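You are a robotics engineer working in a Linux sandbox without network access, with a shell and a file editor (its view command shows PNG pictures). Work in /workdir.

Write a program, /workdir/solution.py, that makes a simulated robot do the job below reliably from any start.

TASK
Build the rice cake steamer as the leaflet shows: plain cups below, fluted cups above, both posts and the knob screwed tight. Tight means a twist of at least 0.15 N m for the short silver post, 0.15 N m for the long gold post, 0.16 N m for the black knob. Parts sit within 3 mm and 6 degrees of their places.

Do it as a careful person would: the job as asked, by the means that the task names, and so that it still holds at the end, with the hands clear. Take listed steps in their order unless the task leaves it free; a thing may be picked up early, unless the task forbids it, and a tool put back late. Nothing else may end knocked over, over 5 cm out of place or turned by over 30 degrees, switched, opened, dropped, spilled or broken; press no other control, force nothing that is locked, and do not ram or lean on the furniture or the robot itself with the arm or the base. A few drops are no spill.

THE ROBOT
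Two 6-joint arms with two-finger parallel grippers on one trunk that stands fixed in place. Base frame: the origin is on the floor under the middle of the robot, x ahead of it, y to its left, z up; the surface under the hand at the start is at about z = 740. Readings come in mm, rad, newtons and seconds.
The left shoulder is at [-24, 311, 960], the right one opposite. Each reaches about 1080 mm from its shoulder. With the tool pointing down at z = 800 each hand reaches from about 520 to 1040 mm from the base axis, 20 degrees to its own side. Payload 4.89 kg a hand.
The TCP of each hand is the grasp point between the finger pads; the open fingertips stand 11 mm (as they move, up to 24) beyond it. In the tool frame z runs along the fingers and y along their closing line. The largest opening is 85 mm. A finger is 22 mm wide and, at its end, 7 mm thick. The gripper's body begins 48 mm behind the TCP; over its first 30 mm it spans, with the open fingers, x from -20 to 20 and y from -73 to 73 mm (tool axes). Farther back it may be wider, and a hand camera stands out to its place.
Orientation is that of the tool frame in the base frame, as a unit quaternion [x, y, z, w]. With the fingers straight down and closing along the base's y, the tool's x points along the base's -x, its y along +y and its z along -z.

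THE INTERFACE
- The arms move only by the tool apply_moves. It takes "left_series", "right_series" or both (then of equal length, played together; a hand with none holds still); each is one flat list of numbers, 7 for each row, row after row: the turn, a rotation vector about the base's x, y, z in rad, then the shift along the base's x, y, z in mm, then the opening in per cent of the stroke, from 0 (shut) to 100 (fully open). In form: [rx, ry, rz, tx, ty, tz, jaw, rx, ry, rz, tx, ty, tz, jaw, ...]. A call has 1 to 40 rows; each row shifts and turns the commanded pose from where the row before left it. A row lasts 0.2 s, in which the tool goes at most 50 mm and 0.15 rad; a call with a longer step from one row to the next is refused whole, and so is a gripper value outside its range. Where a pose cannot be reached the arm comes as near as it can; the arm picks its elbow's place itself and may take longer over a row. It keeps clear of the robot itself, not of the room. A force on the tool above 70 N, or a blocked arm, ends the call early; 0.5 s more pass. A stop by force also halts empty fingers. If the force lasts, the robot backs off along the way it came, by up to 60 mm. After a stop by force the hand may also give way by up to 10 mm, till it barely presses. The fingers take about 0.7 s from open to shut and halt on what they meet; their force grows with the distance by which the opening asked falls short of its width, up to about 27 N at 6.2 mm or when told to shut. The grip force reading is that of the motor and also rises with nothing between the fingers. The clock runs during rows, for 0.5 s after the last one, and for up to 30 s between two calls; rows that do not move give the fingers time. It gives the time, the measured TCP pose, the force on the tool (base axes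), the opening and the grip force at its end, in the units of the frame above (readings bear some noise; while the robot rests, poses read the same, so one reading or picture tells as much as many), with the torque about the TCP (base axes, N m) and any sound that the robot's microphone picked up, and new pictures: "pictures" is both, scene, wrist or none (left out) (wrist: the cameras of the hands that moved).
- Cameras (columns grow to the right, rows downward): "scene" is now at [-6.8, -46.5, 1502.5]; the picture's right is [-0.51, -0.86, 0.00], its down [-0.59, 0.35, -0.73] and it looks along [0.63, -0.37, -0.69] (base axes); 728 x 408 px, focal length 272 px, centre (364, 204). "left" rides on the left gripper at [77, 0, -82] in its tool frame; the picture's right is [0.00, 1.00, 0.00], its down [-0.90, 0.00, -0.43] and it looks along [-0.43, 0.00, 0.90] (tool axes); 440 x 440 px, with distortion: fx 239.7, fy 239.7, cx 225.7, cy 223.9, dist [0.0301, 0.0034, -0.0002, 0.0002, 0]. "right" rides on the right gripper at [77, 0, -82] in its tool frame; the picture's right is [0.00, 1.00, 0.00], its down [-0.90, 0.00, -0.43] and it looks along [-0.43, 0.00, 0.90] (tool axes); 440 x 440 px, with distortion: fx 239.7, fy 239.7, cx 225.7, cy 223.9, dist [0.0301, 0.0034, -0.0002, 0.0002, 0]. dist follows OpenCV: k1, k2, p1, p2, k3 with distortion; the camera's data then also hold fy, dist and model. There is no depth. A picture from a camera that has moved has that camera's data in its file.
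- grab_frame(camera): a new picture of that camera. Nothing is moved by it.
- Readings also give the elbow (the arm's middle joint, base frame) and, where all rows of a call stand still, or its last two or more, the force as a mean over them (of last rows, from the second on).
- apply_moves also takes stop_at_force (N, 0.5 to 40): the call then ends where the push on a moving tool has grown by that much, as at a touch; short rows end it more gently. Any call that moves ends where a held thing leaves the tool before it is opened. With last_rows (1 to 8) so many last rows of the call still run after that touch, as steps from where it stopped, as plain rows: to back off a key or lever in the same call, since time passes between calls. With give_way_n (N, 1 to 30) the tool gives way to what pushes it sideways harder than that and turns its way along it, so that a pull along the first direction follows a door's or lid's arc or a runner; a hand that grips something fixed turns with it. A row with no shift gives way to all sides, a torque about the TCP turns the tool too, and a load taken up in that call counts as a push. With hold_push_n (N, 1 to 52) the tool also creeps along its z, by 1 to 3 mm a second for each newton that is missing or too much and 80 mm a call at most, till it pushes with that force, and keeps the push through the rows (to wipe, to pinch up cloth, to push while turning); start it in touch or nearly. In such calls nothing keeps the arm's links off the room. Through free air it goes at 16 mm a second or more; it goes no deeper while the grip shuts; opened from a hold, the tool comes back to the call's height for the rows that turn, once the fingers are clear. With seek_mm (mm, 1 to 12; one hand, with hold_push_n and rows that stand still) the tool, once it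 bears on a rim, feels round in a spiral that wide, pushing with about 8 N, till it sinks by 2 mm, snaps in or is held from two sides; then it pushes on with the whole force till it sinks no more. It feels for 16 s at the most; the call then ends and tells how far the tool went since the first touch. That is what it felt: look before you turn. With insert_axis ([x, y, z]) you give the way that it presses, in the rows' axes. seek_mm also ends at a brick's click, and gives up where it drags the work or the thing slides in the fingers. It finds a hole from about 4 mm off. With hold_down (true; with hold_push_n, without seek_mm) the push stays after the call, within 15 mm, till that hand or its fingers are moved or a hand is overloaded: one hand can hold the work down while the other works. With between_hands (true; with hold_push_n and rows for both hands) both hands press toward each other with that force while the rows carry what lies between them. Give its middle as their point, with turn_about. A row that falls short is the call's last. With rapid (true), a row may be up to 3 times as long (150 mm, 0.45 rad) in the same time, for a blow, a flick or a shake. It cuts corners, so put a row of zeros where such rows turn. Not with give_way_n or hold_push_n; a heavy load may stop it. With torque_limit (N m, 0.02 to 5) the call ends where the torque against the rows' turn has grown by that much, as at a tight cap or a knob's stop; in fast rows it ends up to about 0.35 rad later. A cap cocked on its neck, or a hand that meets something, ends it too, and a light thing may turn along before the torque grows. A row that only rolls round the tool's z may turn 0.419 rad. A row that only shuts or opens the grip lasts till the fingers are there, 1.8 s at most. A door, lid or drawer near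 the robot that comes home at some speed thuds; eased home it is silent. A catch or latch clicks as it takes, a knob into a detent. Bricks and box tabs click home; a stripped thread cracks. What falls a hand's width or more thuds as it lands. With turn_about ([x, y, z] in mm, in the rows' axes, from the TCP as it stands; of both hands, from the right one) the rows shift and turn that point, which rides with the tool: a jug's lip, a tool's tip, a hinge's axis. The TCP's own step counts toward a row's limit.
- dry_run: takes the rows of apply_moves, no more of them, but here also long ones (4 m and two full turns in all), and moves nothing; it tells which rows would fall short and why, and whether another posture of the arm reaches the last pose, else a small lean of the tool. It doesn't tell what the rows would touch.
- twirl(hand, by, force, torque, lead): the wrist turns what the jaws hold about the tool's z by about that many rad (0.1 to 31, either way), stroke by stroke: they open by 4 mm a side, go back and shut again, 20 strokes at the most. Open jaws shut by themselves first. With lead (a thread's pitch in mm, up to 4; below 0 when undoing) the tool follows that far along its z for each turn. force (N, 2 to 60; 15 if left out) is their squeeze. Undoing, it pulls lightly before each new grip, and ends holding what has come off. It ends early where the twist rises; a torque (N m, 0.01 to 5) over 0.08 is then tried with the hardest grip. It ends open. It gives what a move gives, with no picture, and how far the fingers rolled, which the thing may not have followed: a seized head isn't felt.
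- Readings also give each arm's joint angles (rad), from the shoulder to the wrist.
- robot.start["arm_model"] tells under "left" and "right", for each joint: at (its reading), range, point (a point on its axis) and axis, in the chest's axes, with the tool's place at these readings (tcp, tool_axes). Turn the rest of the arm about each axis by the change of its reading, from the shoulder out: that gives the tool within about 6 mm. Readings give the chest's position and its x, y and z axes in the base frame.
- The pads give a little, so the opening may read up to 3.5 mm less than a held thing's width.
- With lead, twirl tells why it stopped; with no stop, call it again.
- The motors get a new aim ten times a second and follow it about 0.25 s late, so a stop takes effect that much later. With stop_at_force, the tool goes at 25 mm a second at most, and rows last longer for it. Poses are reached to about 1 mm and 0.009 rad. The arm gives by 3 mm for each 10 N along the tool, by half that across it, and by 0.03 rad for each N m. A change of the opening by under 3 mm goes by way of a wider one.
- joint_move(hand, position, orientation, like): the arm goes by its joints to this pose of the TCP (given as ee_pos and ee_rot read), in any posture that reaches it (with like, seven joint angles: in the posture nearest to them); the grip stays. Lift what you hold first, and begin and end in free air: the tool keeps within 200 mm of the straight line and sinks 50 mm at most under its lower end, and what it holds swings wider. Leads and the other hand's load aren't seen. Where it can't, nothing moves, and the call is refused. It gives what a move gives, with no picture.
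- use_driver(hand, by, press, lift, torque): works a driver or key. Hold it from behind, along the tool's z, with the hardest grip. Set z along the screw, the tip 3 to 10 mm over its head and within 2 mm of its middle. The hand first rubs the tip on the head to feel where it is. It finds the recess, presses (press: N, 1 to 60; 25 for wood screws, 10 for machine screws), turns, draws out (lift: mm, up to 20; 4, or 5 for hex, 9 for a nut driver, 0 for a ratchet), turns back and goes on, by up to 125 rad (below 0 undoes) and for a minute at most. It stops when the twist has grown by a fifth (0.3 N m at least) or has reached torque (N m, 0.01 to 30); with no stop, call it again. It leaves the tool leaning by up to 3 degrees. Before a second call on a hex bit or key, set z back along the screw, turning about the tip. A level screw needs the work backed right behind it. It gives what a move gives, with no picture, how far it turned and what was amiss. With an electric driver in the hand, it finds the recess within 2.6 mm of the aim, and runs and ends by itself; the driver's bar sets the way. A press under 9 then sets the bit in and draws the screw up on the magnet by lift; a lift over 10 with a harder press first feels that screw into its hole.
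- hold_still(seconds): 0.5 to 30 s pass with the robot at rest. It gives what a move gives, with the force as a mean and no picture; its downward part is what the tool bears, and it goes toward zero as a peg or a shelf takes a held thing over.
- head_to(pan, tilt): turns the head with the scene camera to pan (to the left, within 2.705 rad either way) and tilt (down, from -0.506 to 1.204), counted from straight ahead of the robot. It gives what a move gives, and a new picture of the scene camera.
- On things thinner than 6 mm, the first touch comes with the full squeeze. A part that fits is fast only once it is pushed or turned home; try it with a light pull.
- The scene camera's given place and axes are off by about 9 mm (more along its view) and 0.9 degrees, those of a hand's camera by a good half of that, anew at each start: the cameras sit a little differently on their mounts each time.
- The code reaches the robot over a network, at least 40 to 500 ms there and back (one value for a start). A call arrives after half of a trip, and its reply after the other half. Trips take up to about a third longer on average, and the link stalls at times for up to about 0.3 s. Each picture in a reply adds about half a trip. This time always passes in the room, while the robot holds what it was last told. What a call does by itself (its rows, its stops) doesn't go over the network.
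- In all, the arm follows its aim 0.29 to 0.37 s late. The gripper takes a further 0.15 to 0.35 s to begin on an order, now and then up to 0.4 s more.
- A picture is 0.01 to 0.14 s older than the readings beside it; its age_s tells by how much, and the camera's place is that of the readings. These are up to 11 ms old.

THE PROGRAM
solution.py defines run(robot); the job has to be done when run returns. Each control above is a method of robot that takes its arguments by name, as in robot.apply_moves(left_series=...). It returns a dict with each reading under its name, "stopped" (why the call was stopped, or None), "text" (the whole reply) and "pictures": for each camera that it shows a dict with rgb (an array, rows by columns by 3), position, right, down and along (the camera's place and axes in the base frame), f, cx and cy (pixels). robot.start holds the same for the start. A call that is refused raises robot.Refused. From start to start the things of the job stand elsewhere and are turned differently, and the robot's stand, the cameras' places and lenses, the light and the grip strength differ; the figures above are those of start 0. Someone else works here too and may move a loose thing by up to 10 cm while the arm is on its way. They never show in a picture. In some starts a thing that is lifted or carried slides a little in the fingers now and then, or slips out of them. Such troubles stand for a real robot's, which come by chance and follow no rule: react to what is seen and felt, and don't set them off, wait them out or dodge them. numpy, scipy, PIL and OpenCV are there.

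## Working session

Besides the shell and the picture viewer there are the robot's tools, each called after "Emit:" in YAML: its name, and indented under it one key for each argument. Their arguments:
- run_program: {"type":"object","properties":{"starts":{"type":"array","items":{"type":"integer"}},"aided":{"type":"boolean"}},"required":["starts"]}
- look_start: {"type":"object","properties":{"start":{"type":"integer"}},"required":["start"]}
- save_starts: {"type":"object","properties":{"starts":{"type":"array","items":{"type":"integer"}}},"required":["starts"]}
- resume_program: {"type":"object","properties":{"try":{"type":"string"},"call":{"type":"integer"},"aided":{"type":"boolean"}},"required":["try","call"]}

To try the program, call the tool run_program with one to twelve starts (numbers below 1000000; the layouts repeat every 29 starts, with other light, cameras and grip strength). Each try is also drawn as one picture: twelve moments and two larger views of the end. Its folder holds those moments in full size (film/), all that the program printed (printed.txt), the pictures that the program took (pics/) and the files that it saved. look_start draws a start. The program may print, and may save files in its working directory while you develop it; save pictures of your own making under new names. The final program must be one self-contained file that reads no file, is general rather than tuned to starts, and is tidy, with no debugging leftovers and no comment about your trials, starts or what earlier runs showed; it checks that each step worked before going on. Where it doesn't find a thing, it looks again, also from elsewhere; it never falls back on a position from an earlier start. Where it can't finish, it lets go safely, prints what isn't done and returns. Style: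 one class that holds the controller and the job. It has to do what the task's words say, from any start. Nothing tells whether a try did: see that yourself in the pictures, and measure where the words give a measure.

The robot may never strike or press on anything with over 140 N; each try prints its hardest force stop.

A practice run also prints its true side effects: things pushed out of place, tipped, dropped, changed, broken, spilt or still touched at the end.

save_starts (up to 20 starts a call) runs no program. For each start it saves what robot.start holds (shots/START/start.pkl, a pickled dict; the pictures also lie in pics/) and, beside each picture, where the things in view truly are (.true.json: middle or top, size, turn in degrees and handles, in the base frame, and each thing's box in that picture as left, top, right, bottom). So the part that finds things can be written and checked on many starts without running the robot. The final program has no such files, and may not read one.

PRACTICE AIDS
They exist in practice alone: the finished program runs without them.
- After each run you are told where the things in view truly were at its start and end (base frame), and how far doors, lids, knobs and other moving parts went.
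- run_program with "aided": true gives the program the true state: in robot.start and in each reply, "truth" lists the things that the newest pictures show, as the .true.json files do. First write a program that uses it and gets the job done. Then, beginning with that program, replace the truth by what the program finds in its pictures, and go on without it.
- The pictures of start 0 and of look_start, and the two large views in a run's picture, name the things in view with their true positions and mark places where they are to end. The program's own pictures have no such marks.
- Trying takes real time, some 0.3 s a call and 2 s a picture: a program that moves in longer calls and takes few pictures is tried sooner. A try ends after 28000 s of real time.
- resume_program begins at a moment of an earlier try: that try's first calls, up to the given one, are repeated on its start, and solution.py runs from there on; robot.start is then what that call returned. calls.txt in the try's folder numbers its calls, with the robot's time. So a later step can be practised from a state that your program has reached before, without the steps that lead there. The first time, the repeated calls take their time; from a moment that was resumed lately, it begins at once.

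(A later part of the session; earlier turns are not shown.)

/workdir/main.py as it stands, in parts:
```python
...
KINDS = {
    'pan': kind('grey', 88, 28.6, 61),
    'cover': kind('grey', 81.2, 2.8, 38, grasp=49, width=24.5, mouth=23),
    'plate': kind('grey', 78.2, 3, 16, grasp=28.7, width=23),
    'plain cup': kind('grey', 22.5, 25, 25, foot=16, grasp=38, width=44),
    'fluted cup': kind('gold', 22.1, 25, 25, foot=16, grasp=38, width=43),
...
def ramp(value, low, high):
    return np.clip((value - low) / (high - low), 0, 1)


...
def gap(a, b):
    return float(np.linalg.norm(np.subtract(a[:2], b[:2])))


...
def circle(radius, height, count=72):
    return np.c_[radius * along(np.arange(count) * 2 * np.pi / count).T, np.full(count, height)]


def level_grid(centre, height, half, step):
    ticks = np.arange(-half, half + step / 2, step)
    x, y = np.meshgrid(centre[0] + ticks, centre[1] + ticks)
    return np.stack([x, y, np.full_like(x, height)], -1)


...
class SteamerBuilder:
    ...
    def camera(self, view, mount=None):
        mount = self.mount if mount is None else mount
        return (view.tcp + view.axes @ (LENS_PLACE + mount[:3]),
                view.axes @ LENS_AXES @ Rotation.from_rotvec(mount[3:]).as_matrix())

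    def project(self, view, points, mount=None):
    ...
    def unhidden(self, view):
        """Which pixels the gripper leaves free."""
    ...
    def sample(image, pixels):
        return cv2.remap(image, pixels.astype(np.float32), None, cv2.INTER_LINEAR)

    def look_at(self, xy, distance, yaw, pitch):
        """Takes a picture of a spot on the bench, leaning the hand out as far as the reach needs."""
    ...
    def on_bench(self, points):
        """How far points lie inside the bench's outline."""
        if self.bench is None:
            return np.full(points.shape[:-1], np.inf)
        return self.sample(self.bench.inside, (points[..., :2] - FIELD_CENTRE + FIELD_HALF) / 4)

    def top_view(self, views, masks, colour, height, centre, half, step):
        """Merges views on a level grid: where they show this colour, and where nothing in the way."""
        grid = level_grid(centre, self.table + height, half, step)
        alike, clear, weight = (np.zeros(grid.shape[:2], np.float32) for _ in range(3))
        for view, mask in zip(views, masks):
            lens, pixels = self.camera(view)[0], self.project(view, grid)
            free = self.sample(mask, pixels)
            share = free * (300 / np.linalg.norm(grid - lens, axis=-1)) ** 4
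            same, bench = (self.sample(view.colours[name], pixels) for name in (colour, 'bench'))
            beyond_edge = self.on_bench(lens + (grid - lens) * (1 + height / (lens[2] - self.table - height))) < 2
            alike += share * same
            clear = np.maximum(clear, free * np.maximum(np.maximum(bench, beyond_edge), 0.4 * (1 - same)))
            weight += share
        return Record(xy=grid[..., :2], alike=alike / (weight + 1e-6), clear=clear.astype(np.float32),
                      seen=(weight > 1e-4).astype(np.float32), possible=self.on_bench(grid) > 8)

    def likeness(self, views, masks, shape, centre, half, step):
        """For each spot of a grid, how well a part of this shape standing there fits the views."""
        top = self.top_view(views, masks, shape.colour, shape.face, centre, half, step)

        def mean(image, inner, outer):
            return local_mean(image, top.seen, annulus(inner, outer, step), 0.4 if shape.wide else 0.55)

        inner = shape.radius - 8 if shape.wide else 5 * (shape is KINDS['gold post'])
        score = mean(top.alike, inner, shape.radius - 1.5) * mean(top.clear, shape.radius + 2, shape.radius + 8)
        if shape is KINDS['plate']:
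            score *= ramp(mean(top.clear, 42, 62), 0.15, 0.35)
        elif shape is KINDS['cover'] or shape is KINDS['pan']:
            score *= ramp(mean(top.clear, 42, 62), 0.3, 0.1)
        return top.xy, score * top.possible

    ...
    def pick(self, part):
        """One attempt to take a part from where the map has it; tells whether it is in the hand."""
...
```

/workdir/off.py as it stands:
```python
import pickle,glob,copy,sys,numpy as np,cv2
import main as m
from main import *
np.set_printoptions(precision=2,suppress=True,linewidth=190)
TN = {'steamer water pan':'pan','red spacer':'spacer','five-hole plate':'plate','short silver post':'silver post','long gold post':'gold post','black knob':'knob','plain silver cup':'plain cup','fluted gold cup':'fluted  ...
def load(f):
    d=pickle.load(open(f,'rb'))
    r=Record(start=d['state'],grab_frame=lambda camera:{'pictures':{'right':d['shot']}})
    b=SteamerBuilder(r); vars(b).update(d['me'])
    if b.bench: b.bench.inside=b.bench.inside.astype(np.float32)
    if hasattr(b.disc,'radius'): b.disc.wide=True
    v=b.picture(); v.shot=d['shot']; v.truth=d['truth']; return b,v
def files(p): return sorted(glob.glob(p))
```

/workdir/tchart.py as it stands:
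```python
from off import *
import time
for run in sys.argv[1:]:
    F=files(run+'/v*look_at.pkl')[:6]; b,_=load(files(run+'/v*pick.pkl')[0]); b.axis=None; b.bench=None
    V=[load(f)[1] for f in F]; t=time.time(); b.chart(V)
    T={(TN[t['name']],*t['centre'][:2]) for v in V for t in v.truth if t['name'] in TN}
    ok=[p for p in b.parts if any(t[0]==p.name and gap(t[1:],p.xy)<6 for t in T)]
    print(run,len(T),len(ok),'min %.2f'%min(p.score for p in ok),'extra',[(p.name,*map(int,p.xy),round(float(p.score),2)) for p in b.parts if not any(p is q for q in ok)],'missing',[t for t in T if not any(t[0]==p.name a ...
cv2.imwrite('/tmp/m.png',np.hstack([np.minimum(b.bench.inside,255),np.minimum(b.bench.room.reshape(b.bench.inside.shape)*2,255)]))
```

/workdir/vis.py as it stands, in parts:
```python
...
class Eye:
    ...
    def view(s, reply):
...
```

```bash
cd /workdir && sed -n 760,1094p main.py
```

```text
        self.grip(KINDS[name].width + 9)
        self.shift(UP * rise, 15)

    def set_aside(self):
        """Stands the held part on a free spot in front of the pan, where an upright hand can take it."""
        name, pitch, spots = self.held.name, self.held.lean, self.bench.spots
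        shape = KINDS[name]
        room = np.minimum(self.bench.room, np.linalg.norm(spots - self.axis, axis=1) - KINDS['pan'].radius - 15)
        for other in self.parts:
            room = np.minimum(room, np.linalg.norm(spots - other.xy, axis=1) - KINDS[other.name].radius)
        reach = np.linalg.norm(spots - SHOULDER[:2], axis=1)
        merit = np.minimum(room - shape.radius, 35) - 0.04 * np.linalg.norm(spots - self.tcp[:2], axis=1)
        merit[(reach > 870) | (reach < 450) | (np.linalg.norm(spots, axis=1) > np.linalg.norm(self.axis) - 20)] = -np.inf
        options = []
        for index in np.argsort(-merit)[:1200:15]:
            yaw = self.leaning_yaw(spots[index], pitch)
            place = np.append(spots[index], self.table) - attitude(yaw, pitch) @ self.held.foot
            room = self.clearance(None, place, attitude(yaw, pitch), shape.width + 9)
            options.append((merit[index] + 3 * min(room, 10), spots[index], place, yaw))
        _, xy, place, yaw = max(options, key=lambda option: option[0])
        self.travel(place + UP * 12, yaw, pitch)
        self.shift(UP * (place[2] - 14 - self.aim[2]), 1.5, stop_at_force=2.5)
        self.let_go(shape.top + 10)
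        self.parts.append(Record(name=name, xy=xy, score=1.0))

    def stand_up(self, name, views):
        """Looks for a part of this kind that has fallen over, and stands it on its foot again."""
        shape = KINDS[name]
        found = self.detect_lying(views, name, FIELD_CENTRE, FIELD_HALF, 2.0)
        if found.score < 0.5:
            return
        view = self.look_at(found.xy, 220, heading(found.xy - SHOULDER[:2]), -0.146)
        found = self.detect_lying([view], name, found.xy, 80, 0.7)
        if found.score < 0.65:
            return
        self.parts = [part for part in self.parts if gap(part.xy, found.xy) > shape.radius + 10]
        slope, middle, height = lying_pose(shape)
        contact, depth = np.append(found.xy, self.table + height), min(10.0, height - 7.5)
        low, high = 0.61, 0.61 + slope - np.pi / 2
        neutral = heading(found.xy - SHOULDER[:2]) - 0.2
        options = []
        for direction, pitch, lean in ((found.direction + np.pi, low, high), (found.direction, high, low)):
            yaw = neutral + wrap(direction - neutral)
            axes = attitude(yaw, pitch)
            place = contact - axes[:, 2] * (tip_length(shape.width) - depth)
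            place[2] += max(0.0, self.table + 1.5 + 11 * abs(np.sin(pitch)) + depth * np.cos(pitch) - contact[2])
            wrist_room = np.linalg.norm(self.axis) + 100 - np.linalg.norm((place - 200 * axes[:, 2])[:2])
            if abs(yaw - neutral) < 2.8 and stretch(place + 60 * UP, yaw, pitch) < FULL_STRETCH:
                room = min(self.clearance(None, place, axes, shape.width + 16), wrist_room, 8 + pitch)
                options.append((room, place, yaw, pitch, lean))
        if not options:
            return
        _, place, yaw, pitch, lean = max(options, key=lambda option: option[0])
        self.opening = shape.width + 16
        self.travel(place + UP * 2 * shape.radius, yaw, pitch)
        self.shift(place - self.aim, 3, stop_at_force=5)
        if abs(self.grip(0) - shape.width) > 5:
            self.grip(shape.width + 16)
            return
        foot = contact - middle * np.append(np.cos(slope) * along(found.direction), np.sin(slope))
        self.take_hold(name, self.axes.T @ (foot - self.tcp) * [1, 0, 1], lean)
        self.set_aside()

    def fetch(self, name):
        """Takes a part of this kind with an upright hand, looking for it anew if it has been moved."""
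        twists = [0.0, 0.12, -0.12, 0.05]
        for _ in range(20):
            allowed = 5 - len(twists)
            known = [p for p in self.parts if p.name == name and self.missed(p) <= allowed and p.score > 0.85 - 0.07 * allowed]
            if known:
                part = min(known, key=lambda p: gap(p.xy, SHOULDER) + 1000 * self.missed(p) + 5000 * max(0, 0.85 - p.score))
                if not self.pick(part):
                    self.misses.append(Record(name=name, xy=part.xy))
                    self.parts = [other for other in self.parts if other is not part]
                    self.look_round(part.xy)
                elif abs(self.held.lean) > 0.1:
                    self.set_aside()
                else:
                    return
            elif twists:
                views = self.survey(twists.pop(0))
                self.chart(views)
                sure = any(p.name == name and p.score > 0.85 and not self.missed(p) for p in self.parts)
                if not sure and not KINDS[name].wide:
                    self.stand_up(name, views)
            else:
                break
        raise LookupError(f'no {name} could be picked up')

    # ------------------------------------------------------------------ the rod

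    def find_stack(self):
        """Looks down on the stack and measures where its rod is; a wide load allows only a check."""
        wide = self.held is not None and KINDS[self.held.name].wide
        for higher in (0, 0, 90, 90):
            ahead, height, pitch = (0, self.rod_top + 110, 0.22) if wide else (45, self.disc.face + 170, 0.0)
            self.travel(np.append(self.axis + ahead * along(self.facing), self.table + height + higher), self.facing, pitch)
            view = self.picture()
            if self.held:
                self.check_hold(view)
            mask = self.beside_load(view)
            ring = [(self.disc.radius + self.grow * wide, self.disc.face, 1)]
            found = self.fit_rings(view, mask, ring, np.append(self.axis, self.table), x=9, y=9, **({} if wide else {'grow': 0.7}))
            if found.support > 0.55:
                if not wide:
                    self.axis, self.grow = found.origin[:2], found.grow
                elif gap(found.origin, self.axis) > 2:
                    self.axis = found.origin[:2]
                return view
            grid, score = self.likeness([view], [mask], self.disc, self.axis, 220, 2.0)
            if score.max() > 0.35:
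                self.axis = grid.reshape(-1, 2)[score.argmax()]
        raise RuntimeError('the pan is not to be seen')

    def foot(self):
        return self.tcp + self.axes @ self.held.foot

    def above(self, height):
        return self.foot()[2] - self.table - height

    def hold_over(self, xy, height, yaw):
        """Brings the foot of the load to a point over the stack: first across, then down."""
        point, lean = np.append(xy, self.table + height), self.held.lean
        place = point - attitude(yaw, lean) @ self.held.foot
        self.move((np.append(place[:2], self.aim[2]), yaw, lean), (place, yaw, lean))
        if gap(self.foot(), point) > 1.3:
            self.shift(0.75 * (point - self.foot()) * [1, 1, 0])

    def lower(self, height, beyond):
        """Lowers the load until it bears; returns how far it then is above the height."""
        self.shift(-UP * (self.above(height) + beyond), 2, stop_at_force=3)
        return self.above(height)

    def put_on_rod(self, name, seat):
        """Fetches a part and passes its bore over the rod, down to its seat or the start of its thread."""
        self.fetch(name)
        self.find_stack()
        yaw, seat = self.facing, seat + KINDS[name].thread
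        if name == 'plate' and self.tiers:
            yaw += wrap(self.holes + PLATE_DRAG - self.held.turn - yaw, PITCH)
        self.hold_over(self.axis, self.rod_top + 5 - KINDS[name].mouth, yaw)
        self.lower(seat, 6)
        for reach in (3, 5, 4):
            before = self.above(seat)
            if before > 3:
                self.play([STILL] * 5, hold_push_n=6)
                if self.above(seat) > max(3, before - 3):
                    self.play([STILL] * 3, hold_push_n=7, seek_mm=reach)
                elif self.above(seat) > 3:
                    self.lower(seat, 6)
        if abs(self.above(seat)) > 3:
            raise RuntimeError(f'the {name} does not go down on the rod')

    def slide_on(self, name, seat):
        self.persist(self.put_on_rod, name, seat)
        if name == 'cover' or self.tiers:
            self.disc.radius, self.disc.face = KINDS[name].radius, seat + KINDS[name].face
        if name == 'plate':
            self.holes = self.angles[0] + self.held.turn
            self.tiers.append(seat + KINDS[name].face)
        self.let_go(self.table + self.rod_top + 35 - self.tcp[2])
        if name == 'spacer':
            self.persist(self.find_stack)

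    def regrip(self, name, height):
        """Opens, winds the wrist back by whole flats of the part, and shuts again at this height."""
        shape = KINDS[name]
        flat = 2 * np.pi / shape.facets
        self.grip(shape.width + 10)
        self.roll(flat * int((self.state['right_joint angles'][6] + ROLL_RANGE) / flat), 0.41,
                  self.table + height + shape.grasp - self.aim[2])
        return abs(self.grip(0) - shape.width) < 4

    def tighten(self, name, seat):
        """Runs the part down its thread, then turns it in small steps; tells whether it came tight.

        The downward push keeps the pan from turning along.
        """
        run = 2 * np.pi * KINDS[name].thread
        turned, twists, hindered = 0.0, [0.0], False
        while turned < run + 4 * np.pi and len(twists) < 150:
            wrist, before = self.state['right_joint angles'][6], self.angles[0]
            strained = sum(twist > 0.12 for twist in twists)
            if twists[-1] >= TWIST and np.sort(twists)[-2] > 0.1 or strained > 24:
                return np.mean(np.sort(twists)[-2:]) > 0.165
            if wrist > ROLL_RANGE - 0.2:
                if not self.regrip(name, seat + max(0, run - turned) / (2 * np.pi)):
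                    return False
                continue
            if turned < run - 0.55 and not hindered:
                hindered = bool(self.roll(-min(ROLL_RANGE - wrist, run - 0.4 - turned), 0.3, hold_push_n=5, torque_limit=0.14))
            else:
                self.roll(-0.05 if twists[-1] > 0.07 else -0.12, 0.12, hold_push_n=9 + strained / 4, hold_down=True)
                twists.append(self.state['right_wrist_torque'][2])
                hindered = len(twists) < 4 or max(twists[-3:]) > 0.07
            turned += before - self.angles[0]
        return False

    def screw_on(self, name, seat):
        self.persist(self.put_on_rod, name, seat)
        load, self.held = self.held, None
        try:
            tight = self.tighten(name, seat)
        finally:
            self.held, self.rod_top = load, seat + KINDS[name].top
            self.let_go(self.table + self.rod_top + 35 - self.tcp[2])
        if not tight:
            raise RuntimeError(f'the {name} does not come tight')

    # ------------------------------------------------------------------ the cups

    def find_holes(self):
        """Measures where the top plate is and, from the small holes between the large ones, its turn."""
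        view = self.find_stack()
        turns = self.holes + np.radians(np.arange(-36, 36, 0.5))
        spots = (DOTS * np.exp(1j * turns)[:, None])[..., None] + np.append(0, 4.2 * np.exp(1j * np.arange(8) * np.pi / 4))
        points = np.stack([spots.real, spots.imag, np.full(spots.shape, self.tiers[-1])], -1) + np.append(self.axis, self.table)
        pixels = self.project(view, points).reshape(len(turns), -1, 2)
        light = self.sample(np.log(cv2.GaussianBlur(view.rgb.mean(2), (0, 0), 0.8) + 10), pixels).reshape(spots.shape)
        free = self.sample(self.beside_load(view), pixels).reshape(spots.shape).min(-1)
        score = (np.clip(np.sort(light[..., 1:], -1)[..., 1] - light[..., 0], 0, 0.3) * free).sum(1)
        if score.max() < 0.5:
            raise RuntimeError('the holes of the plate are not to be seen')
        self.holes = np.average(turns, weights=np.maximum(score - 0.7 * score.max(), 0))
        return view

    def hole(self, index):
        """The middle of a hole in the top plate, and the yaw at which the fingers clear the post."""
        direction = self.holes + index * PITCH
        return self.axis + HOLE_CIRCLE * along(direction), self.facing + wrap(direction - self.facing, np.pi)

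    def place_cup(self, name, seat):
        self.fetch(name)
        self.find_holes()
        index = min(set(range(5)) - self.filled)
        xy, yaw = self.hole(index)
        self.hold_over(xy, self.tiers[-1] + 4, yaw)
        if self.lower(seat, 0.5) > 2.5 and self.lower(seat, 0.5) > 2.5:
            raise RuntimeError(f'the {name} does not go into its hole')
        self.check_hold(self.picture(), foot_shows=False)
        self.filled.add(index)
        self.let_go(25)

    def take_out(self, name, seat, index):
        """Lifts whatever cup is in a hole out of it, and stands it on the bench."""
        shape = KINDS[name]
        xy, yaw = self.hole(index)
        place = np.append(xy, self.table + seat + shape.grasp)
        self.filled.discard(index)
        self.opening = shape.width + 13
        self.travel(place + 35 * UP, yaw, 0.0)
        self.shift(place - self.aim, 3, stop_at_force=4)
        if self.grip(0) > 2 * shape.foot - 6:
            self.take_hold(name, UP * shape.grasp, 0.0)
            self.shift(UP * 20, 4)
            self.set_aside()
        else:
            self.grip(shape.width)

    def inspect(self, name, seat):
        """Compares the holes with what was put into them, and takes out cups that sit badly."""
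        view = self.find_holes()
        mask, strays = self.unhidden(view), []
        for index in range(5):
            middle = np.append(self.hole(index)[0], self.table + self.tiers[-1])
            bare = self.fit_rings(view, mask, [(HOLE_RADIUS, 0, -1)], middle, x=1.5, y=1.5).support
            rim = self.fit_rings(view, mask, [(KINDS[name].radius, KINDS[name].face - CUP_SINK, 0)], middle,
                                 channel=2 * (KINDS[name].colour == 'gold'), x=5, y=5)
            if bare > 0.78 and rim.support < 0.5:
                self.filled.discard(index)
            elif index not in self.filled:
                strays.append(index)
            elif (gap(rim.origin, middle) > 2.8 or rim.support < 0.4) and index not in self.redone:
                self.redone.add(index)
                strays.append(index)
        for index in strays:
            self.take_out(name, seat, index)

    def fill(self, name, seat):
        self.filled, self.redone = set(), set()
        for _ in range(12):
            self.persist(self.place_cup, name, seat, tidy=self.inspect)
            if len(self.filled) == 5:
                self.persist(self.inspect, name, seat)
            if len(self.filled) == 5:
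                return
        raise RuntimeError(f'the {name}s do not stay in their holes')

    # ------------------------------------------------------------------ the job

    def withdraw(self):
        """Lifts the hand clear and puts down what it holds."""
        self.shift(UP * max(0, self.safe_height(self.tcp, self.tcp) - self.tcp[2]), 8)
        if self.held:
            self.set_aside()

    def persist(self, step, *arguments, tidy=None):
        """Does a step; after a setback it clears up, looks where the hand was, and tries again."""
        for attempt in range(6):
            self.picky = attempt < 3
            try:
                if attempt:
                    spot, loaded = self.tcp[:2], bool(self.held)
                    self.withdraw()
                    if not loaded:
                        self.look_round(spot)
                    if tidy:
                        tidy(*arguments)
                return step(*arguments)
            except (RuntimeError, self.robot.Refused) as trouble:
                print(f'Setback: {trouble}.')
        raise RuntimeError('the setbacks do not end')

    def build(self):
        steps = list(STEPS)
        try:
            self.prepare()
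            while steps:
                name, seat = steps[0]
                action = self.fill if 'cup' in name else self.screw_on if KINDS[name].thread else self.slide_on
                action(name, seat)
                steps.pop(0)
            print('The steamer is built.')
        except (RuntimeError, LookupError, self.robot.Refused) as trouble:
            print(f'Given up: {trouble}. Not done: {", ".join(name for name, _ in steps)}.')
        try:
            self.withdraw()
            self.opening = STROKE
            self.shift(UP * 60)
        except (RuntimeError, self.robot.Refused) as trouble:
            print(f'The hand is not clear: {trouble}.')


def run(robot):
    SteamerBuilder(robot).build()
```

```bash
cd /workdir && python3 tchart.py runs/016_start1 runs/016_start4 runs/016_start9 runs/015_start0 runs/016_start3 | cut -c1-900; ls shots | head -40; nproc
```

```text
runs/016_start1 18 18 min 0.77 extra [('silver post', 988, -664, 1.0), ('silver post', 1002, -656, 1.0), ('silver post', 984, -696, 1.0), ('silver post', 1124, -540, 1.0), ('silver post', 1026, -636, 1.0), ('silver post', 1032, -620, 1.0), ('silver post', 1140, -538, 1.0), ('silver post', 1142, -522, 1.0), ('silver post', 1166, -486, 1.0), ('silver post', 1090, -590, 1.0), ('silver post', 960, -720, 1.0), ('silver post', 286, -932, 0.99), ('silver post', 930, -750, 0.97), ('silver post', 318, -946, 0.94), ('silver post', 318, -542, 0.93), ('silver post', 336, -524, 0.92), ('silver post', 298, -562, 0.92), ('silver post', 238, -622, 0.91), ('silver post', 334, -952, 0.91), ('silver post', 724, -958, 0.9), ('silver post', 182, -780, 0.89), ('plate', 856, -824, 0.59), ('plate', 236, -846, 0.59), ('silver post', 766, -914, 0.87), ('knob', 272, -700, 0.66), ('plain cup', 304, -724, 0.66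), ('s
runs/016_start4 18 18 min 0.76 extra [('silver post', 1122, -540, 1.0), ('silver post', 1154, -514, 1.0), ('silver post', 1166, -494, 1.0), ('silver post', 1094, -580, 1.0), ('silver post', 1072, -604, 0.98), ('silver post', 882, -798, 0.98), ('silver post', 1028, -648, 0.98), ('silver post', 974, -702, 0.98), ('silver post', 1012, -664, 0.98), ('silver post', 1046, -630, 0.98), ('silver post', 326, -530, 0.97), ('silver post', 286, -932, 0.93), ('silver post', 796, -884, 0.91), ('silver post', 724, -958, 0.91), ('silver post', 232, -628, 0.89), ('silver post', 818, -862, 0.89), ('silver post', 768, -912, 0.89), ('silver post', 248, -612, 0.89), ('silver post', 318, -946, 0.88), ('plate', 238, -846, 0.57), ('silver post', 920, -760, 0.86), ('silver post', 182, -780, 0.86), ('silver post', 292, -568, 0.85), ('silver post', 338, -944, 0.84), ('plain cup', 844, -836, 0.74), ('silver post', 
runs/016_start9 18 18 min 0.69 extra [('silver post', 1088, -580, 1.0), ('silver post', 1106, -566, 1.0), ('silver post', 1122, -558, 1.0), ('silver post', 1124, -542, 1.0), ('silver post', 1170, -504, 1.0), ('silver post', 864, -816, 1.0), ('silver post', 980, -700, 0.98), ('silver post', 1004, -676, 0.98), ('silver post', 900, -780, 0.98), ('silver post', 1038, -642, 0.98), ('silver post', 1066, -614, 0.98), ('silver post', 724, -958, 0.95), ('silver post', 336, -524, 0.94), ('silver post', 758, -922, 0.92), ('silver post', 272, -588, 0.91), ('silver post', 296, -564, 0.91), ('silver post', 240, -934, 0.9), ('silver post', 776, -904, 0.89), ('silver post', 802, -860, 0.89), ('silver post', 246, -916, 0.88), ('silver post', 228, -632, 0.86), ('plate', 210, -796, 0.55), ('silver post', 264, -960, 0.85), ('silver post', 214, -646, 0.83), ('plain cup', 834, -846, 0.77), ('silver post',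 222
runs/015_start0 18 18 min 0.83 extra [('silver post', 1126, -540, 1.0), ('silver post', 1136, -526, 1.0), ('silver post', 1170, -486, 1.0), ('silver post', 1096, -578, 1.0), ('silver post', 1032, -644, 0.98), ('silver post', 1012, -664, 0.98), ('silver post', 878, -802, 0.98), ('silver post', 1050, -626, 0.98), ('silver post', 988, -692, 0.98), ('silver post', 906, -774, 0.98), ('silver post', 286, -932, 0.92), ('silver post', 182, -676, 0.9), ('silver post', 226, -634, 0.9), ('silver post', 200, -660, 0.89), ('silver post', 254, -606, 0.89), ('silver post', 724, -958, 0.89), ('silver post', 796, -884, 0.88), ('silver post', 762, -918, 0.87), ('plate', 238, -846, 0.57), ('silver post', 818, -862, 0.87), ('silver post', 324, -536, 0.86), ('silver post', 292, -568, 0.85), ('silver post', 182, -780, 0.83), ('silver post', 338, -946, 0.83), ('silver post', 318, -946, 0.82), ('plain cup', 844
runs/016_start3 17 17 min 0.83 extra [('silver post', 1078, -572, 1.0), ('silver post', 1116, -546, 1.0), ('silver post', 1130, -538, 1.0), ('silver post', 1026, -624, 1.0), ('silver post', 1166, -488, 1.0), ('silver post', 1102, -574, 1.0), ('silver post', 988, -688, 0.98), ('knob', 518, -512, 0.96), ('silver post', 924, -756, 0.96), ('silver post', 286, -932, 0.96), ('silver post', 786, -894, 0.96), ('silver post', 724, -958, 0.95), ('silver post', 758, -922, 0.95), ('silver post', 822, -858, 0.94), ('silver post', 198, -662, 0.93), ('silver post', 252, -608, 0.92), ('plain cup', 1054, -622, 0.91), ('silver post', 316, -544, 0.91), ('silver post', 290, -570, 0.9), ('silver post', 840, -814, 0.9), ('silver post', 318, -946, 0.89), ('plate', 238, -846, 0.58), ('silver post', 334, -526, 0.87), ('silver post', 338, -946, 0.87), ('silver post', 182, -780, 0.86), ('silver post', 888, -792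, 0
0
1
10
11
12
13
14
15
16
17
18
19
2
20
21
22
23
24
25
26
27
28
3
4
5
6
7
8
9
2[ WARN:0@48.647] global loadsave.cpp:1063 imwrite_ Unsupported depth image for selected encoder is fallbacked to CV_8U.
```

```bash
cd /workdir && python3 - <<'E'
s=open('main.py').read()
old=s[s.index("            free = self.sample(mask, pixels)\n            share"):s.index("            weight += share")]
new='''            behind = lens + (grid - lens) * (1 + height / (lens[2] - self.table - height))
            free = self.sample(mask, pixels) * (self.on_bench(behind) > 4)
            share = free * (300 / np.linalg.norm(grid - lens, axis=-1)) ** 4
            same, bench = (self.sample(view.colours[name], pixels) for name in (colour, 'bench'))
            alike += share * same
            clear = np.maximum(clear, free * np.maximum(bench, 0.4 * (1 - same)))
'''
s=s.replace(old,new)
open('main.py','w').write(s)
s=open('tchart.py').read()
s=s.replace("'min %.2f'%min(p.score for p in ok)","'low',[(p.name,round(float(p.score),2)) for p in ok if p.score<0.87]").replace("cv2.imwrite('/tmp/m.png',np.hstack([np.minimum(b.bench.inside,255),np.minimum(b.bench.room.reshape(b.bench.inside.shape)*2,255)]))","cv2.imwrite('/tmp/m.png',np.hstack([np.minimum(b.bench.inside,255),np.minimum(b.bench.room.reshape(b.bench.inside.shape)*2,255)]).astype(np.uint8))")
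open('tchart.py','w').write(s)
E
python3 tchart.py runs/016_start1 runs/016_start4 runs/016_start9 runs/015_start0 runs/016_start3 | cut -c1-900
```

```text
runs/016_start1 18 18 low [('gold post', 0.77), ('spacer', 0.71)] extra [('plain cup', 268, -888, 0.71), ('knob', 272, -700, 0.66), ('plain cup', 304, -724, 0.66), ('silver post', 1138, -502, 0.63), ('plain cup', 388, -804, 0.58)] missing [] 9.8s
runs/016_start4 18 18 low [('spacer', 0.81), ('gold post', 0.76)] extra [('plain cup', 270, -888, 0.71), ('knob', 272, -698, 0.67), ('silver post', 970, -296, 0.67), ('plain cup', 304, -724, 0.66), ('silver post', 1142, -494, 0.59), ('plain cup', 388, -802, 0.56)] missing [] 9.9s
runs/016_start9 18 18 low [('fluted cup', 0.73), ('spacer', 0.73), ('gold post', 0.69)] extra [('silver post', 1138, -504, 0.66), ('plain cup', 268, -758, 0.66), ('knob', 236, -734, 0.64), ('silver post', 248, -912, 0.63), ('plain cup', 1116, -538, 0.58), ('silver post', 836, -438, 0.56), ('plain cup', 354, -836, 0.56)] missing [] 9.3s
runs/015_start0 18 18 low [('spacer', 0.87), ('gold post', 0.83)] extra [('plain cup', 270, -888, 0.71), ('knob', 272, -700, 0.66), ('plain cup', 304, -724, 0.65), ('plain cup', 388, -804, 0.56)] missing [] 10.5s
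runs/016_start3 17 17 low [('fluted cup', 0.83)] extra [('knob', 518, -512, 0.96), ('plain cup', 270, -890, 0.72), ('knob', 272, -700, 0.66), ('plain cup', 304, -724, 0.66)] missing [] 10.3s
```

```bash
cd /workdir && sed -i "s/inner = shape.radius - 8 if shape.wide else 5 \* (shape is KINDS\['gold post'\])/inner = shape.radius - 8 if shape.wide else 5 * (shape.radius < 12 and shape.colour != 'bright')/" main.py && cat > tsc.py <<'E'
from off import *
import collections
R=collections.defaultdict(list)
for run in sys.argv[1:]:
    b0,_=load(files(run+'/v*pick.pkl')[0])
    for f in files(run+'/v*look_at.pkl')[:11]:
        b,v=load(f); b.mount=b0.mount; b.table=b0.table; b.bench=None; b.axis=None
        lens=b.camera(v)[0]
        for t in v.truth:
            n=TN.get(t['name'])
            if n and n!='pan' and not KINDS[n].wide and t['tilt']<5:
                px=b.project(v,np.array(t['centre'],float))
                if not(30<px[0]<410 and 30<px[1]<410) or b.unhidden(v)[int(px[1]),int(px[0])]<1: continue
                g,s=b.likeness([v],[b.unhidden(v)],KINDS[n],np.array(t['centre'][:2],float),40,2.0)
                s[np.linalg.norm(g-t['centre'][:2],axis=-1)>5]=0
                R[n].append((np.degrees(np.arctan2(gap(lens,t['centre']),lens[2]-760)),lens[2]-740,s.max()))
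for n,a in R.items():
    a=np.array(a); print(n)
    for lo,hi in((0,10),(10,20),(20,30),(30,45)):
        k=a[(a[:,0]>=lo)&(a[:,0]<hi)]; print('  ',lo,hi,len(k),np.percentile(k[:,2],[0,25,50,100]) if len(k) else '')
E
python3 tsc.py runs/016_start1 runs/016_start4 runs/016_start9 runs/015_start0 runs/016_start3 runs/013_start1? 2>&1 | tail -40
```

```text
Traceback (most recent call last):
  File "/workdir/tsc.py", line 5, in <module>
    b0,_=load(files(run+'/v*pick.pkl')[0])
              ~~~~~~~~~~~~~~~~~~~~~~~~^^^
IndexError: list index out of range
```

```bash
cd /workdir && python3 tsc.py runs/016_start1 runs/016_start4 runs/016_start9 runs/015_start0 runs/016_start3 runs/014_start0 2>&1 | tail -40
```

```text
plain cup
   0 10 8 [0.89 0.91 0.95 0.99]
   10 20 15 [0.9  0.96 0.97 0.99]
   20 30 16 [0.45 0.95 0.97 0.99]
   30 45 9 [0.86 0.91 0.91 0.97]
fluted cup
   0 10 8 [0.78 0.79 0.89 0.97]
   10 20 16 [0.73 0.91 0.94 0.97]
   20 30 18 [0.88 0.92 0.93 0.99]
   30 45 7 [0.74 0.82 0.89 0.93]
silver post
   0 10 1 [0.94 0.94 0.94 0.94]
   10 20 3 [0.9  0.94 0.97 0.98]
   20 30 4 [0.8  0.82 0.84 0.9 ]
   30 45 6 [0.75 0.78 0.8  0.91]
spacer
   0 10 0 
   10 20 3 [0.73 0.77 0.8  0.82]
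   20 30 6 [0.57 0.59 0.59 0.68]
   30 45 7 [0.41 0.49 0.57 0.73]
gold post
   0 10 2 [0.81 0.81 0.82 0.83]
   10 20 2 [0.73 0.74 0.75 0.76]
   20 30 3 [0.6  0.63 0.66 0.71]
   30 45 4 [0.59 0.61 0.62 0.74]
knob
   0 10 1 [0.96 0.96 0.96 0.96]
   10 20 2 [0.94 0.95 0.95 0.96]
   20 30 4 [0.89 0.89 0.91 0.96]
   30 45 0 
```

```bash
cd /workdir && cat > tsc2.py <<'E'
from off import *
tiles=[]
for run in sys.argv[1:]:
    b0,_=load(files(run+'/v*pick.pkl')[0])
    row=[]
    for n in ('spacer','gold post','silver post','fluted cup'):
      best=None
      for f in files(run+'/v*look_at.pkl')[:6]:
        b,v=load(f); b.mount=b0.mount; b.table=b0.table; b.bench=None; b.axis=None
        lens=b.camera(v)[0]
        for t in v.truth:
            if TN.get(t['name'])==n:
                a=np.degrees(np.arctan2(gap(lens,t['centre']),lens[2]-760))
                if best is None or a<best[0]: best=(a,b,v,t)
      a,b,v,t=best; c=np.array(t['centre'][:2],float); sh=KINDS[n]
      top=b.top_view([v],[b.unhidden(v)],sh.colour,sh.face,c,35,0.5)
      rgb=b.sample(v.rgb,b.project(v,level_grid(c,b.table+sh.face,35,0.5)))
      im=np.vstack([rgb[...,::-1],np.dstack([top.alike*255,top.clear*255,0*top.clear])]).astype(np.uint8).copy()
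      for y in (70,211): cv2.circle(im,(70,y),int(2*sh.radius),(0,0,255),1)
      cv2.putText(im,'%d'%a,(2,14),0,0.5,(255,255,255)); row.append(im)
    tiles.append(np.hstack(row))
cv2.imwrite('/tmp/m.png',np.vstack([np.hstack(tiles[:2]),np.hstack(tiles[2:4])]))
E
python3 tsc2.py runs/016_start1 runs/016_start4 runs/016_start9 runs/016_start3
```

```text
(no output)
```

View /tmp/m.png

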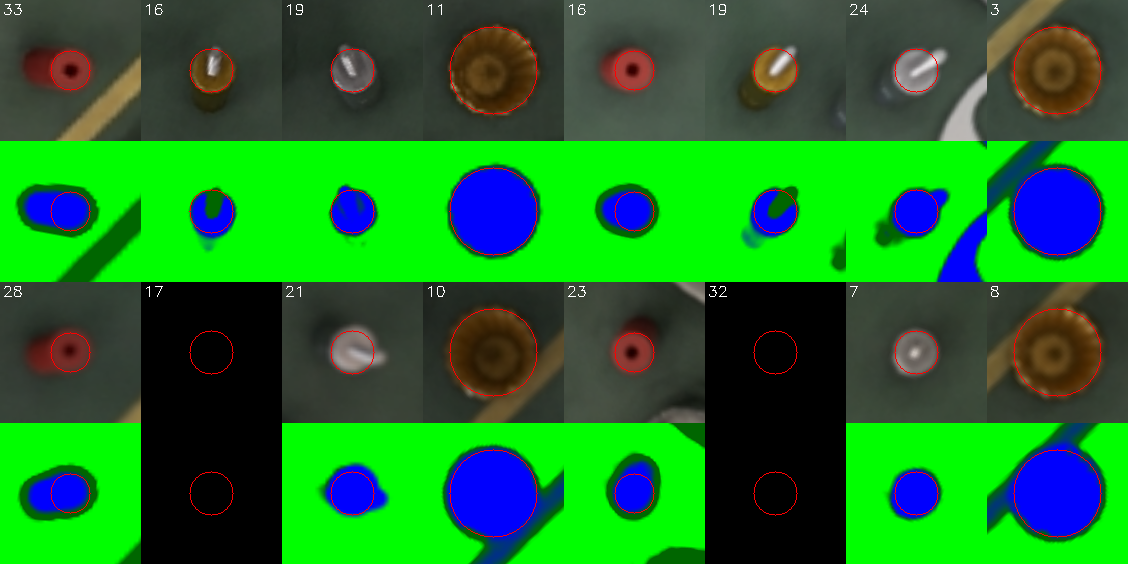

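```bash
cd /workdir && python3 - <<'E'
s=open('main.py').read()
old=s[s.index("        inner = shape.radius - 8 if shape.wide"):s.index("        if shape is KINDS['plate']:")]
new='''        inner = shape.radius - 8 if shape.wide else 5 * (shape is KINDS['gold post'])
        solid = 0.8 if shape is KINDS['gold post'] else 1.0    # its stud hides some of its face
        halo = shape.radius + (4 if shape.colour == 'red' else 2)
        score = ramp(mean(top.alike, inner, shape.radius - 1.5), 0, solid) * mean(top.clear, halo, halo + 6)
'''
s=s.replace(old,new)
open('main.py','w').write(s)
E
python3 tchart.py runs/016_start1 runs/016_start4 runs/016_start9 runs/015_start0 runs/016_start3 runs/014_start0 | cut -c1-900;python3 tsc.py runs/016_start1 runs/016_start4 runs/016_start9 runs/015_start0 runs/016_start3 runs/014_start0 2>&1 | grep -A4 -E 'spacer|gold'
```

```text
runs/016_start1 18 18 low [('spacer', 0.83)] extra [('plain cup', 268, -888, 0.71), ('knob', 272, -700, 0.66), ('plain cup', 304, -724, 0.66), ('silver post', 1138, -502, 0.63), ('plain cup', 388, -804, 0.58)] missing [] 9.8s
runs/016_start4 18 18 low [] extra [('plain cup', 270, -888, 0.71), ('knob', 272, -698, 0.67), ('silver post', 970, -296, 0.67), ('plain cup', 304, -724, 0.66), ('silver post', 1142, -494, 0.59), ('plain cup', 388, -802, 0.56)] missing [] 10.4s
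runs/016_start9 18 18 low [('gold post', 0.87), ('spacer', 0.85), ('fluted cup', 0.73)] extra [('silver post', 1138, -504, 0.66), ('plain cup', 268, -758, 0.66), ('knob', 236, -734, 0.64), ('silver post', 248, -912, 0.63), ('plain cup', 1116, -538, 0.58), ('silver post', 836, -438, 0.56), ('plain cup', 354, -836, 0.56)] missing [] 10.0s
runs/015_start0 18 18 low [] extra [('plain cup', 270, -888, 0.71), ('knob', 272, -700, 0.66), ('plain cup', 304, -724, 0.65), ('plain cup', 388, -804, 0.56)] missing [] 9.4s
runs/016_start3 17 17 low [('fluted cup', 0.83)] extra [('knob', 518, -512, 0.96), ('plain cup', 270, -890, 0.72), ('knob', 272, -700, 0.66), ('plain cup', 304, -724, 0.66)] missing [] 10.3s
runs/014_start0 18 18 low [] extra [('plain cup', 268, -888, 0.69), ('knob', 272, -698, 0.66), ('plain cup', 304, -724, 0.65), ('plain cup', 388, -804, 0.57)] missing [] 10.3s
spacer
   0 10 0 
   10 20 3 [0.91 0.93 0.95 0.96]
   20 30 6 [0.74 0.75 0.76 0.87]
   30 45 7 [0.52 0.62 0.71 0.79]
gold post
   0 10 2 [0.98 0.98 0.98 0.98]
   10 20 2 [0.91 0.92 0.93 0.95]
   20 30 3 [0.75 0.79 0.83 0.89]
   30 45 4 [0.74 0.76 0.77 0.9 ]
```

```bash
cd /workdir && ls runs/016_start9 | head -100 | tr '\n' ' '; cat mont.py; cat tcups.py thand.py
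```

```text
calls.txt film film.png log.txt pics printed.txt solution.py v0003_look_at.pkl v0005_look_at.pkl v0007_look_at.pkl v0009_look_at.pkl v0011_look_at.pkl v0013_look_at.pkl v0015_look_at.pkl v0017_look_at.pkl v0019_look_at.pkl v0021_look_at.pkl v0023_look_at.pkl v0025_pick.pkl v0028_pick.pkl v0030_pick.pkl v0037_pick.pkl v0040_pick.pkl v0042_pick.pkl v0045_find_stack.pkl v0047_hold_over.pkl v0054_thread_on.pkl v0058_find_stack.pkl v0060_pick.pkl v0063_pick.pkl v0065_pick.pkl v0068_find_stack.pkl v0070_hold_over.pkl v0075_thread_on.pkl v0079_find_stack.pkl v0081_pick.pkl v0084_pick.pkl v0086_pick.pkl v0089_find_stack.pkl v0091_hold_over.pkl v0095_thread_on.pkl v0134_find_stack.pkl v0136_pick.pkl v0139_pick.pkl v0141_pick.pkl v0144_find_stack.pkl v0146_hold_over.pkl v0149_place_cup.pkl v0153_pick.pkl v0156_pick.pkl v0158_pick.pkl v0161_find_stack.pkl v0163_hold_over.pkl v0167_place_cup.pkl v0169_persist.pkl v0175_pick.pkl v0178_pick.pkl v0180_pick.pkl v0183_find_stack.pkl v0185_hold_over.pkl v0188_place_cup.pkl v0192_pick.pkl v0195_pick.pkl v0197_pick.pkl v0200_find_stack.pkl v0202_hold_over.pkl v0205_place_cup.pkl v0209_pick.pkl v0212_pick.pkl v0216_look_at.pkl v0218_pick.pkl v0221_pick.pkl v0223_pick.pkl v0226_find_stack.pkl v0228_hold_over.pkl v0231_place_cup.pkl v0235_pick.pkl v0238_pick.pkl v0240_pick.pkl v0243_find_stack.pkl v0245_hold_over.pkl v0248_place_cup.pkl v0252_find_stack.pkl v0254_pick.pkl v0257_pick.pkl v0259_pick.pkl v0263_persist.pkl v0265_look_at.pkl v0267_look_at.pkl v0269_look_at.pkl v0271_look_at.pkl v0273_look_at.pkl v0275_look_at.pkl v0277_pick.pkl v0280_pick.pkl v0282_pick.pkl v0285_find_stack.pkl v0287_hold_over.pkl v0290_thread_on.pkl v0294_find_stack.pkl import sys,cv2,numpy as np,pickle,glob
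def load(f):
    if f.endswith('.pkl'):
        r=pickle.load(open(f,'rb')); return cv2.cvtColor((r.get('shot') or list(r['pictures'].values())[0])['rgb'],cv2.COLOR_RGB2BGR)
    return cv2.imread(f)
out,cols,scale,flip=sys.argv[1],int(sys.argv[2]),float(sys.argv[3]),int(sys.argv[4])
ims=[]
for f in sys.argv[5:]:
    im=load(f)
    if flip: im=im[::-1,::-1]
    im=cv2.resize(im,None,fx=scale,fy=scale,interpolation=cv2.INTER_CUBIC if scale>1 else cv2.INTER_AREA)
    cv2.putText(im,f.split('/')[-1][:28],(3,14),0,0.5,(0,255,255),1)
    ims.append(im)
H=max(i.shape[0] for i in ims);W=max(i.shape[1] for i in ims)
ims=[cv2.copyMakeBorder(i,0,H-i.shape[0],0,W-i.shape[1],0) for i in ims]
while len(ims)%cols: ims.append(ims[0]*0)
cv2.imwrite(out,np.vstack([np.hstack(ims[i:i+cols]) for i in range(0,len(ims),cols)]))
from off import *
rows=[]
for f in sum([files(r+'/v*find_stack.pkl') for r in sys.argv[1:]],[]):
    b,v=load(f)
    if not b.tiers or b.rod_top<b.tiers[-1]+60 or (b.held and 'cup' not in b.held.name) or b.disc.radius==81.2: continue
    if not hasattr(b.disc,'radius'): continue
    mask=b.free_pixels(v)
    fr=b.fit_rings(v,mask,[(b.disc.radius,b.disc.face,(0,0),1)],np.append(b.axis,b.table),x=9,y=9,grow=.7); b.axis=fr.origin[:2]
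    b.find_holes(v); out=[]
    name='plain cup' if len(b.tiers)==1 else 'fluted cup'
    for k in range(5):
        xy=b.axis+52*along(b.holes+k*PITCH); top=b.table+b.tiers[-1]
        T=[t for t in v.truth if TN.get(t['name'])==name and gap(t['centre'],xy)<12 and abs(t['centre'][2]-top)<12]
        h=b.fit_rings(v,mask,[(19.1,0,(0,0),-1)],np.append(xy,top),x=1.5,y=1.5)
        c=b.fit_rings(v,mask,[(KINDS[name].radius,12.5,(0,0),0)],np.append(xy,top),x=5,y=5)
        out.append(f"{'t%02d'%T[0]['tilt'] if T else '---'} h{h.support:.2f} c{c.support:.2f}/{gap(c.origin,xy):.1f}")
    print(f[5:-15],' | '.join(out))
from off import *
import time
def rings(name):
    s=KINDS[name]
    if 'cup' in name: return [(s.radius-.3,25,(0,0),0),(FOOT,0,(0,0),0)]
    if name in('plate','cover'): return [(s.radius,s.face,(0,0),0),(3.5,s.top,(0,0),-1)]
    return [(s.radius,s.face,(0,0),0),(s.radius-(name!='spacer'),0,(0,0),0)]
FOOT=float(sys.argv[1])
for f in sum([files(r+'/v*find_stack.pkl') for r in sys.argv[3:]],[]):
    b,v=load(f)
    if not b.held or sys.argv[2] not in b.held.name: continue
    name=b.held.name; s=KINDS[name]
    if s.colour in('gold','red'): v.rgb=v.rgb[...,::-1].copy()
    T=min([t for t in v.truth if TN.get(t['name'])==name],key=lambda t:np.linalg.norm(t['centre']-b.tcp))
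    ax=v.axes@np.diag([1,-1,-1]); piv=s.face
    R=[(r,h-piv,c,g) for r,h,c,g in rings(name)]
    o=b.foot()+ax[:,2]*piv; t0=time.time()
    r=b.fit_rings(v,b.unhidden(v),R,o,ax,x=2,z=4,tilt_x=.13,tilt_y=.13)
    cen=r.origin+r.axes[:,2]*(s.top/2-piv)
    print(f[5:-15],name,'sup %.2f'%r.support,'d',ax.T@(r.origin-o),'tilt',np.degrees(Rotation.from_matrix(ax.T@r.axes).as_rotvec()[:2]),'true',T['tilt'],'err',ax.T@(cen-T['centre']),'%.1fs'%(time.time()-t0))
```

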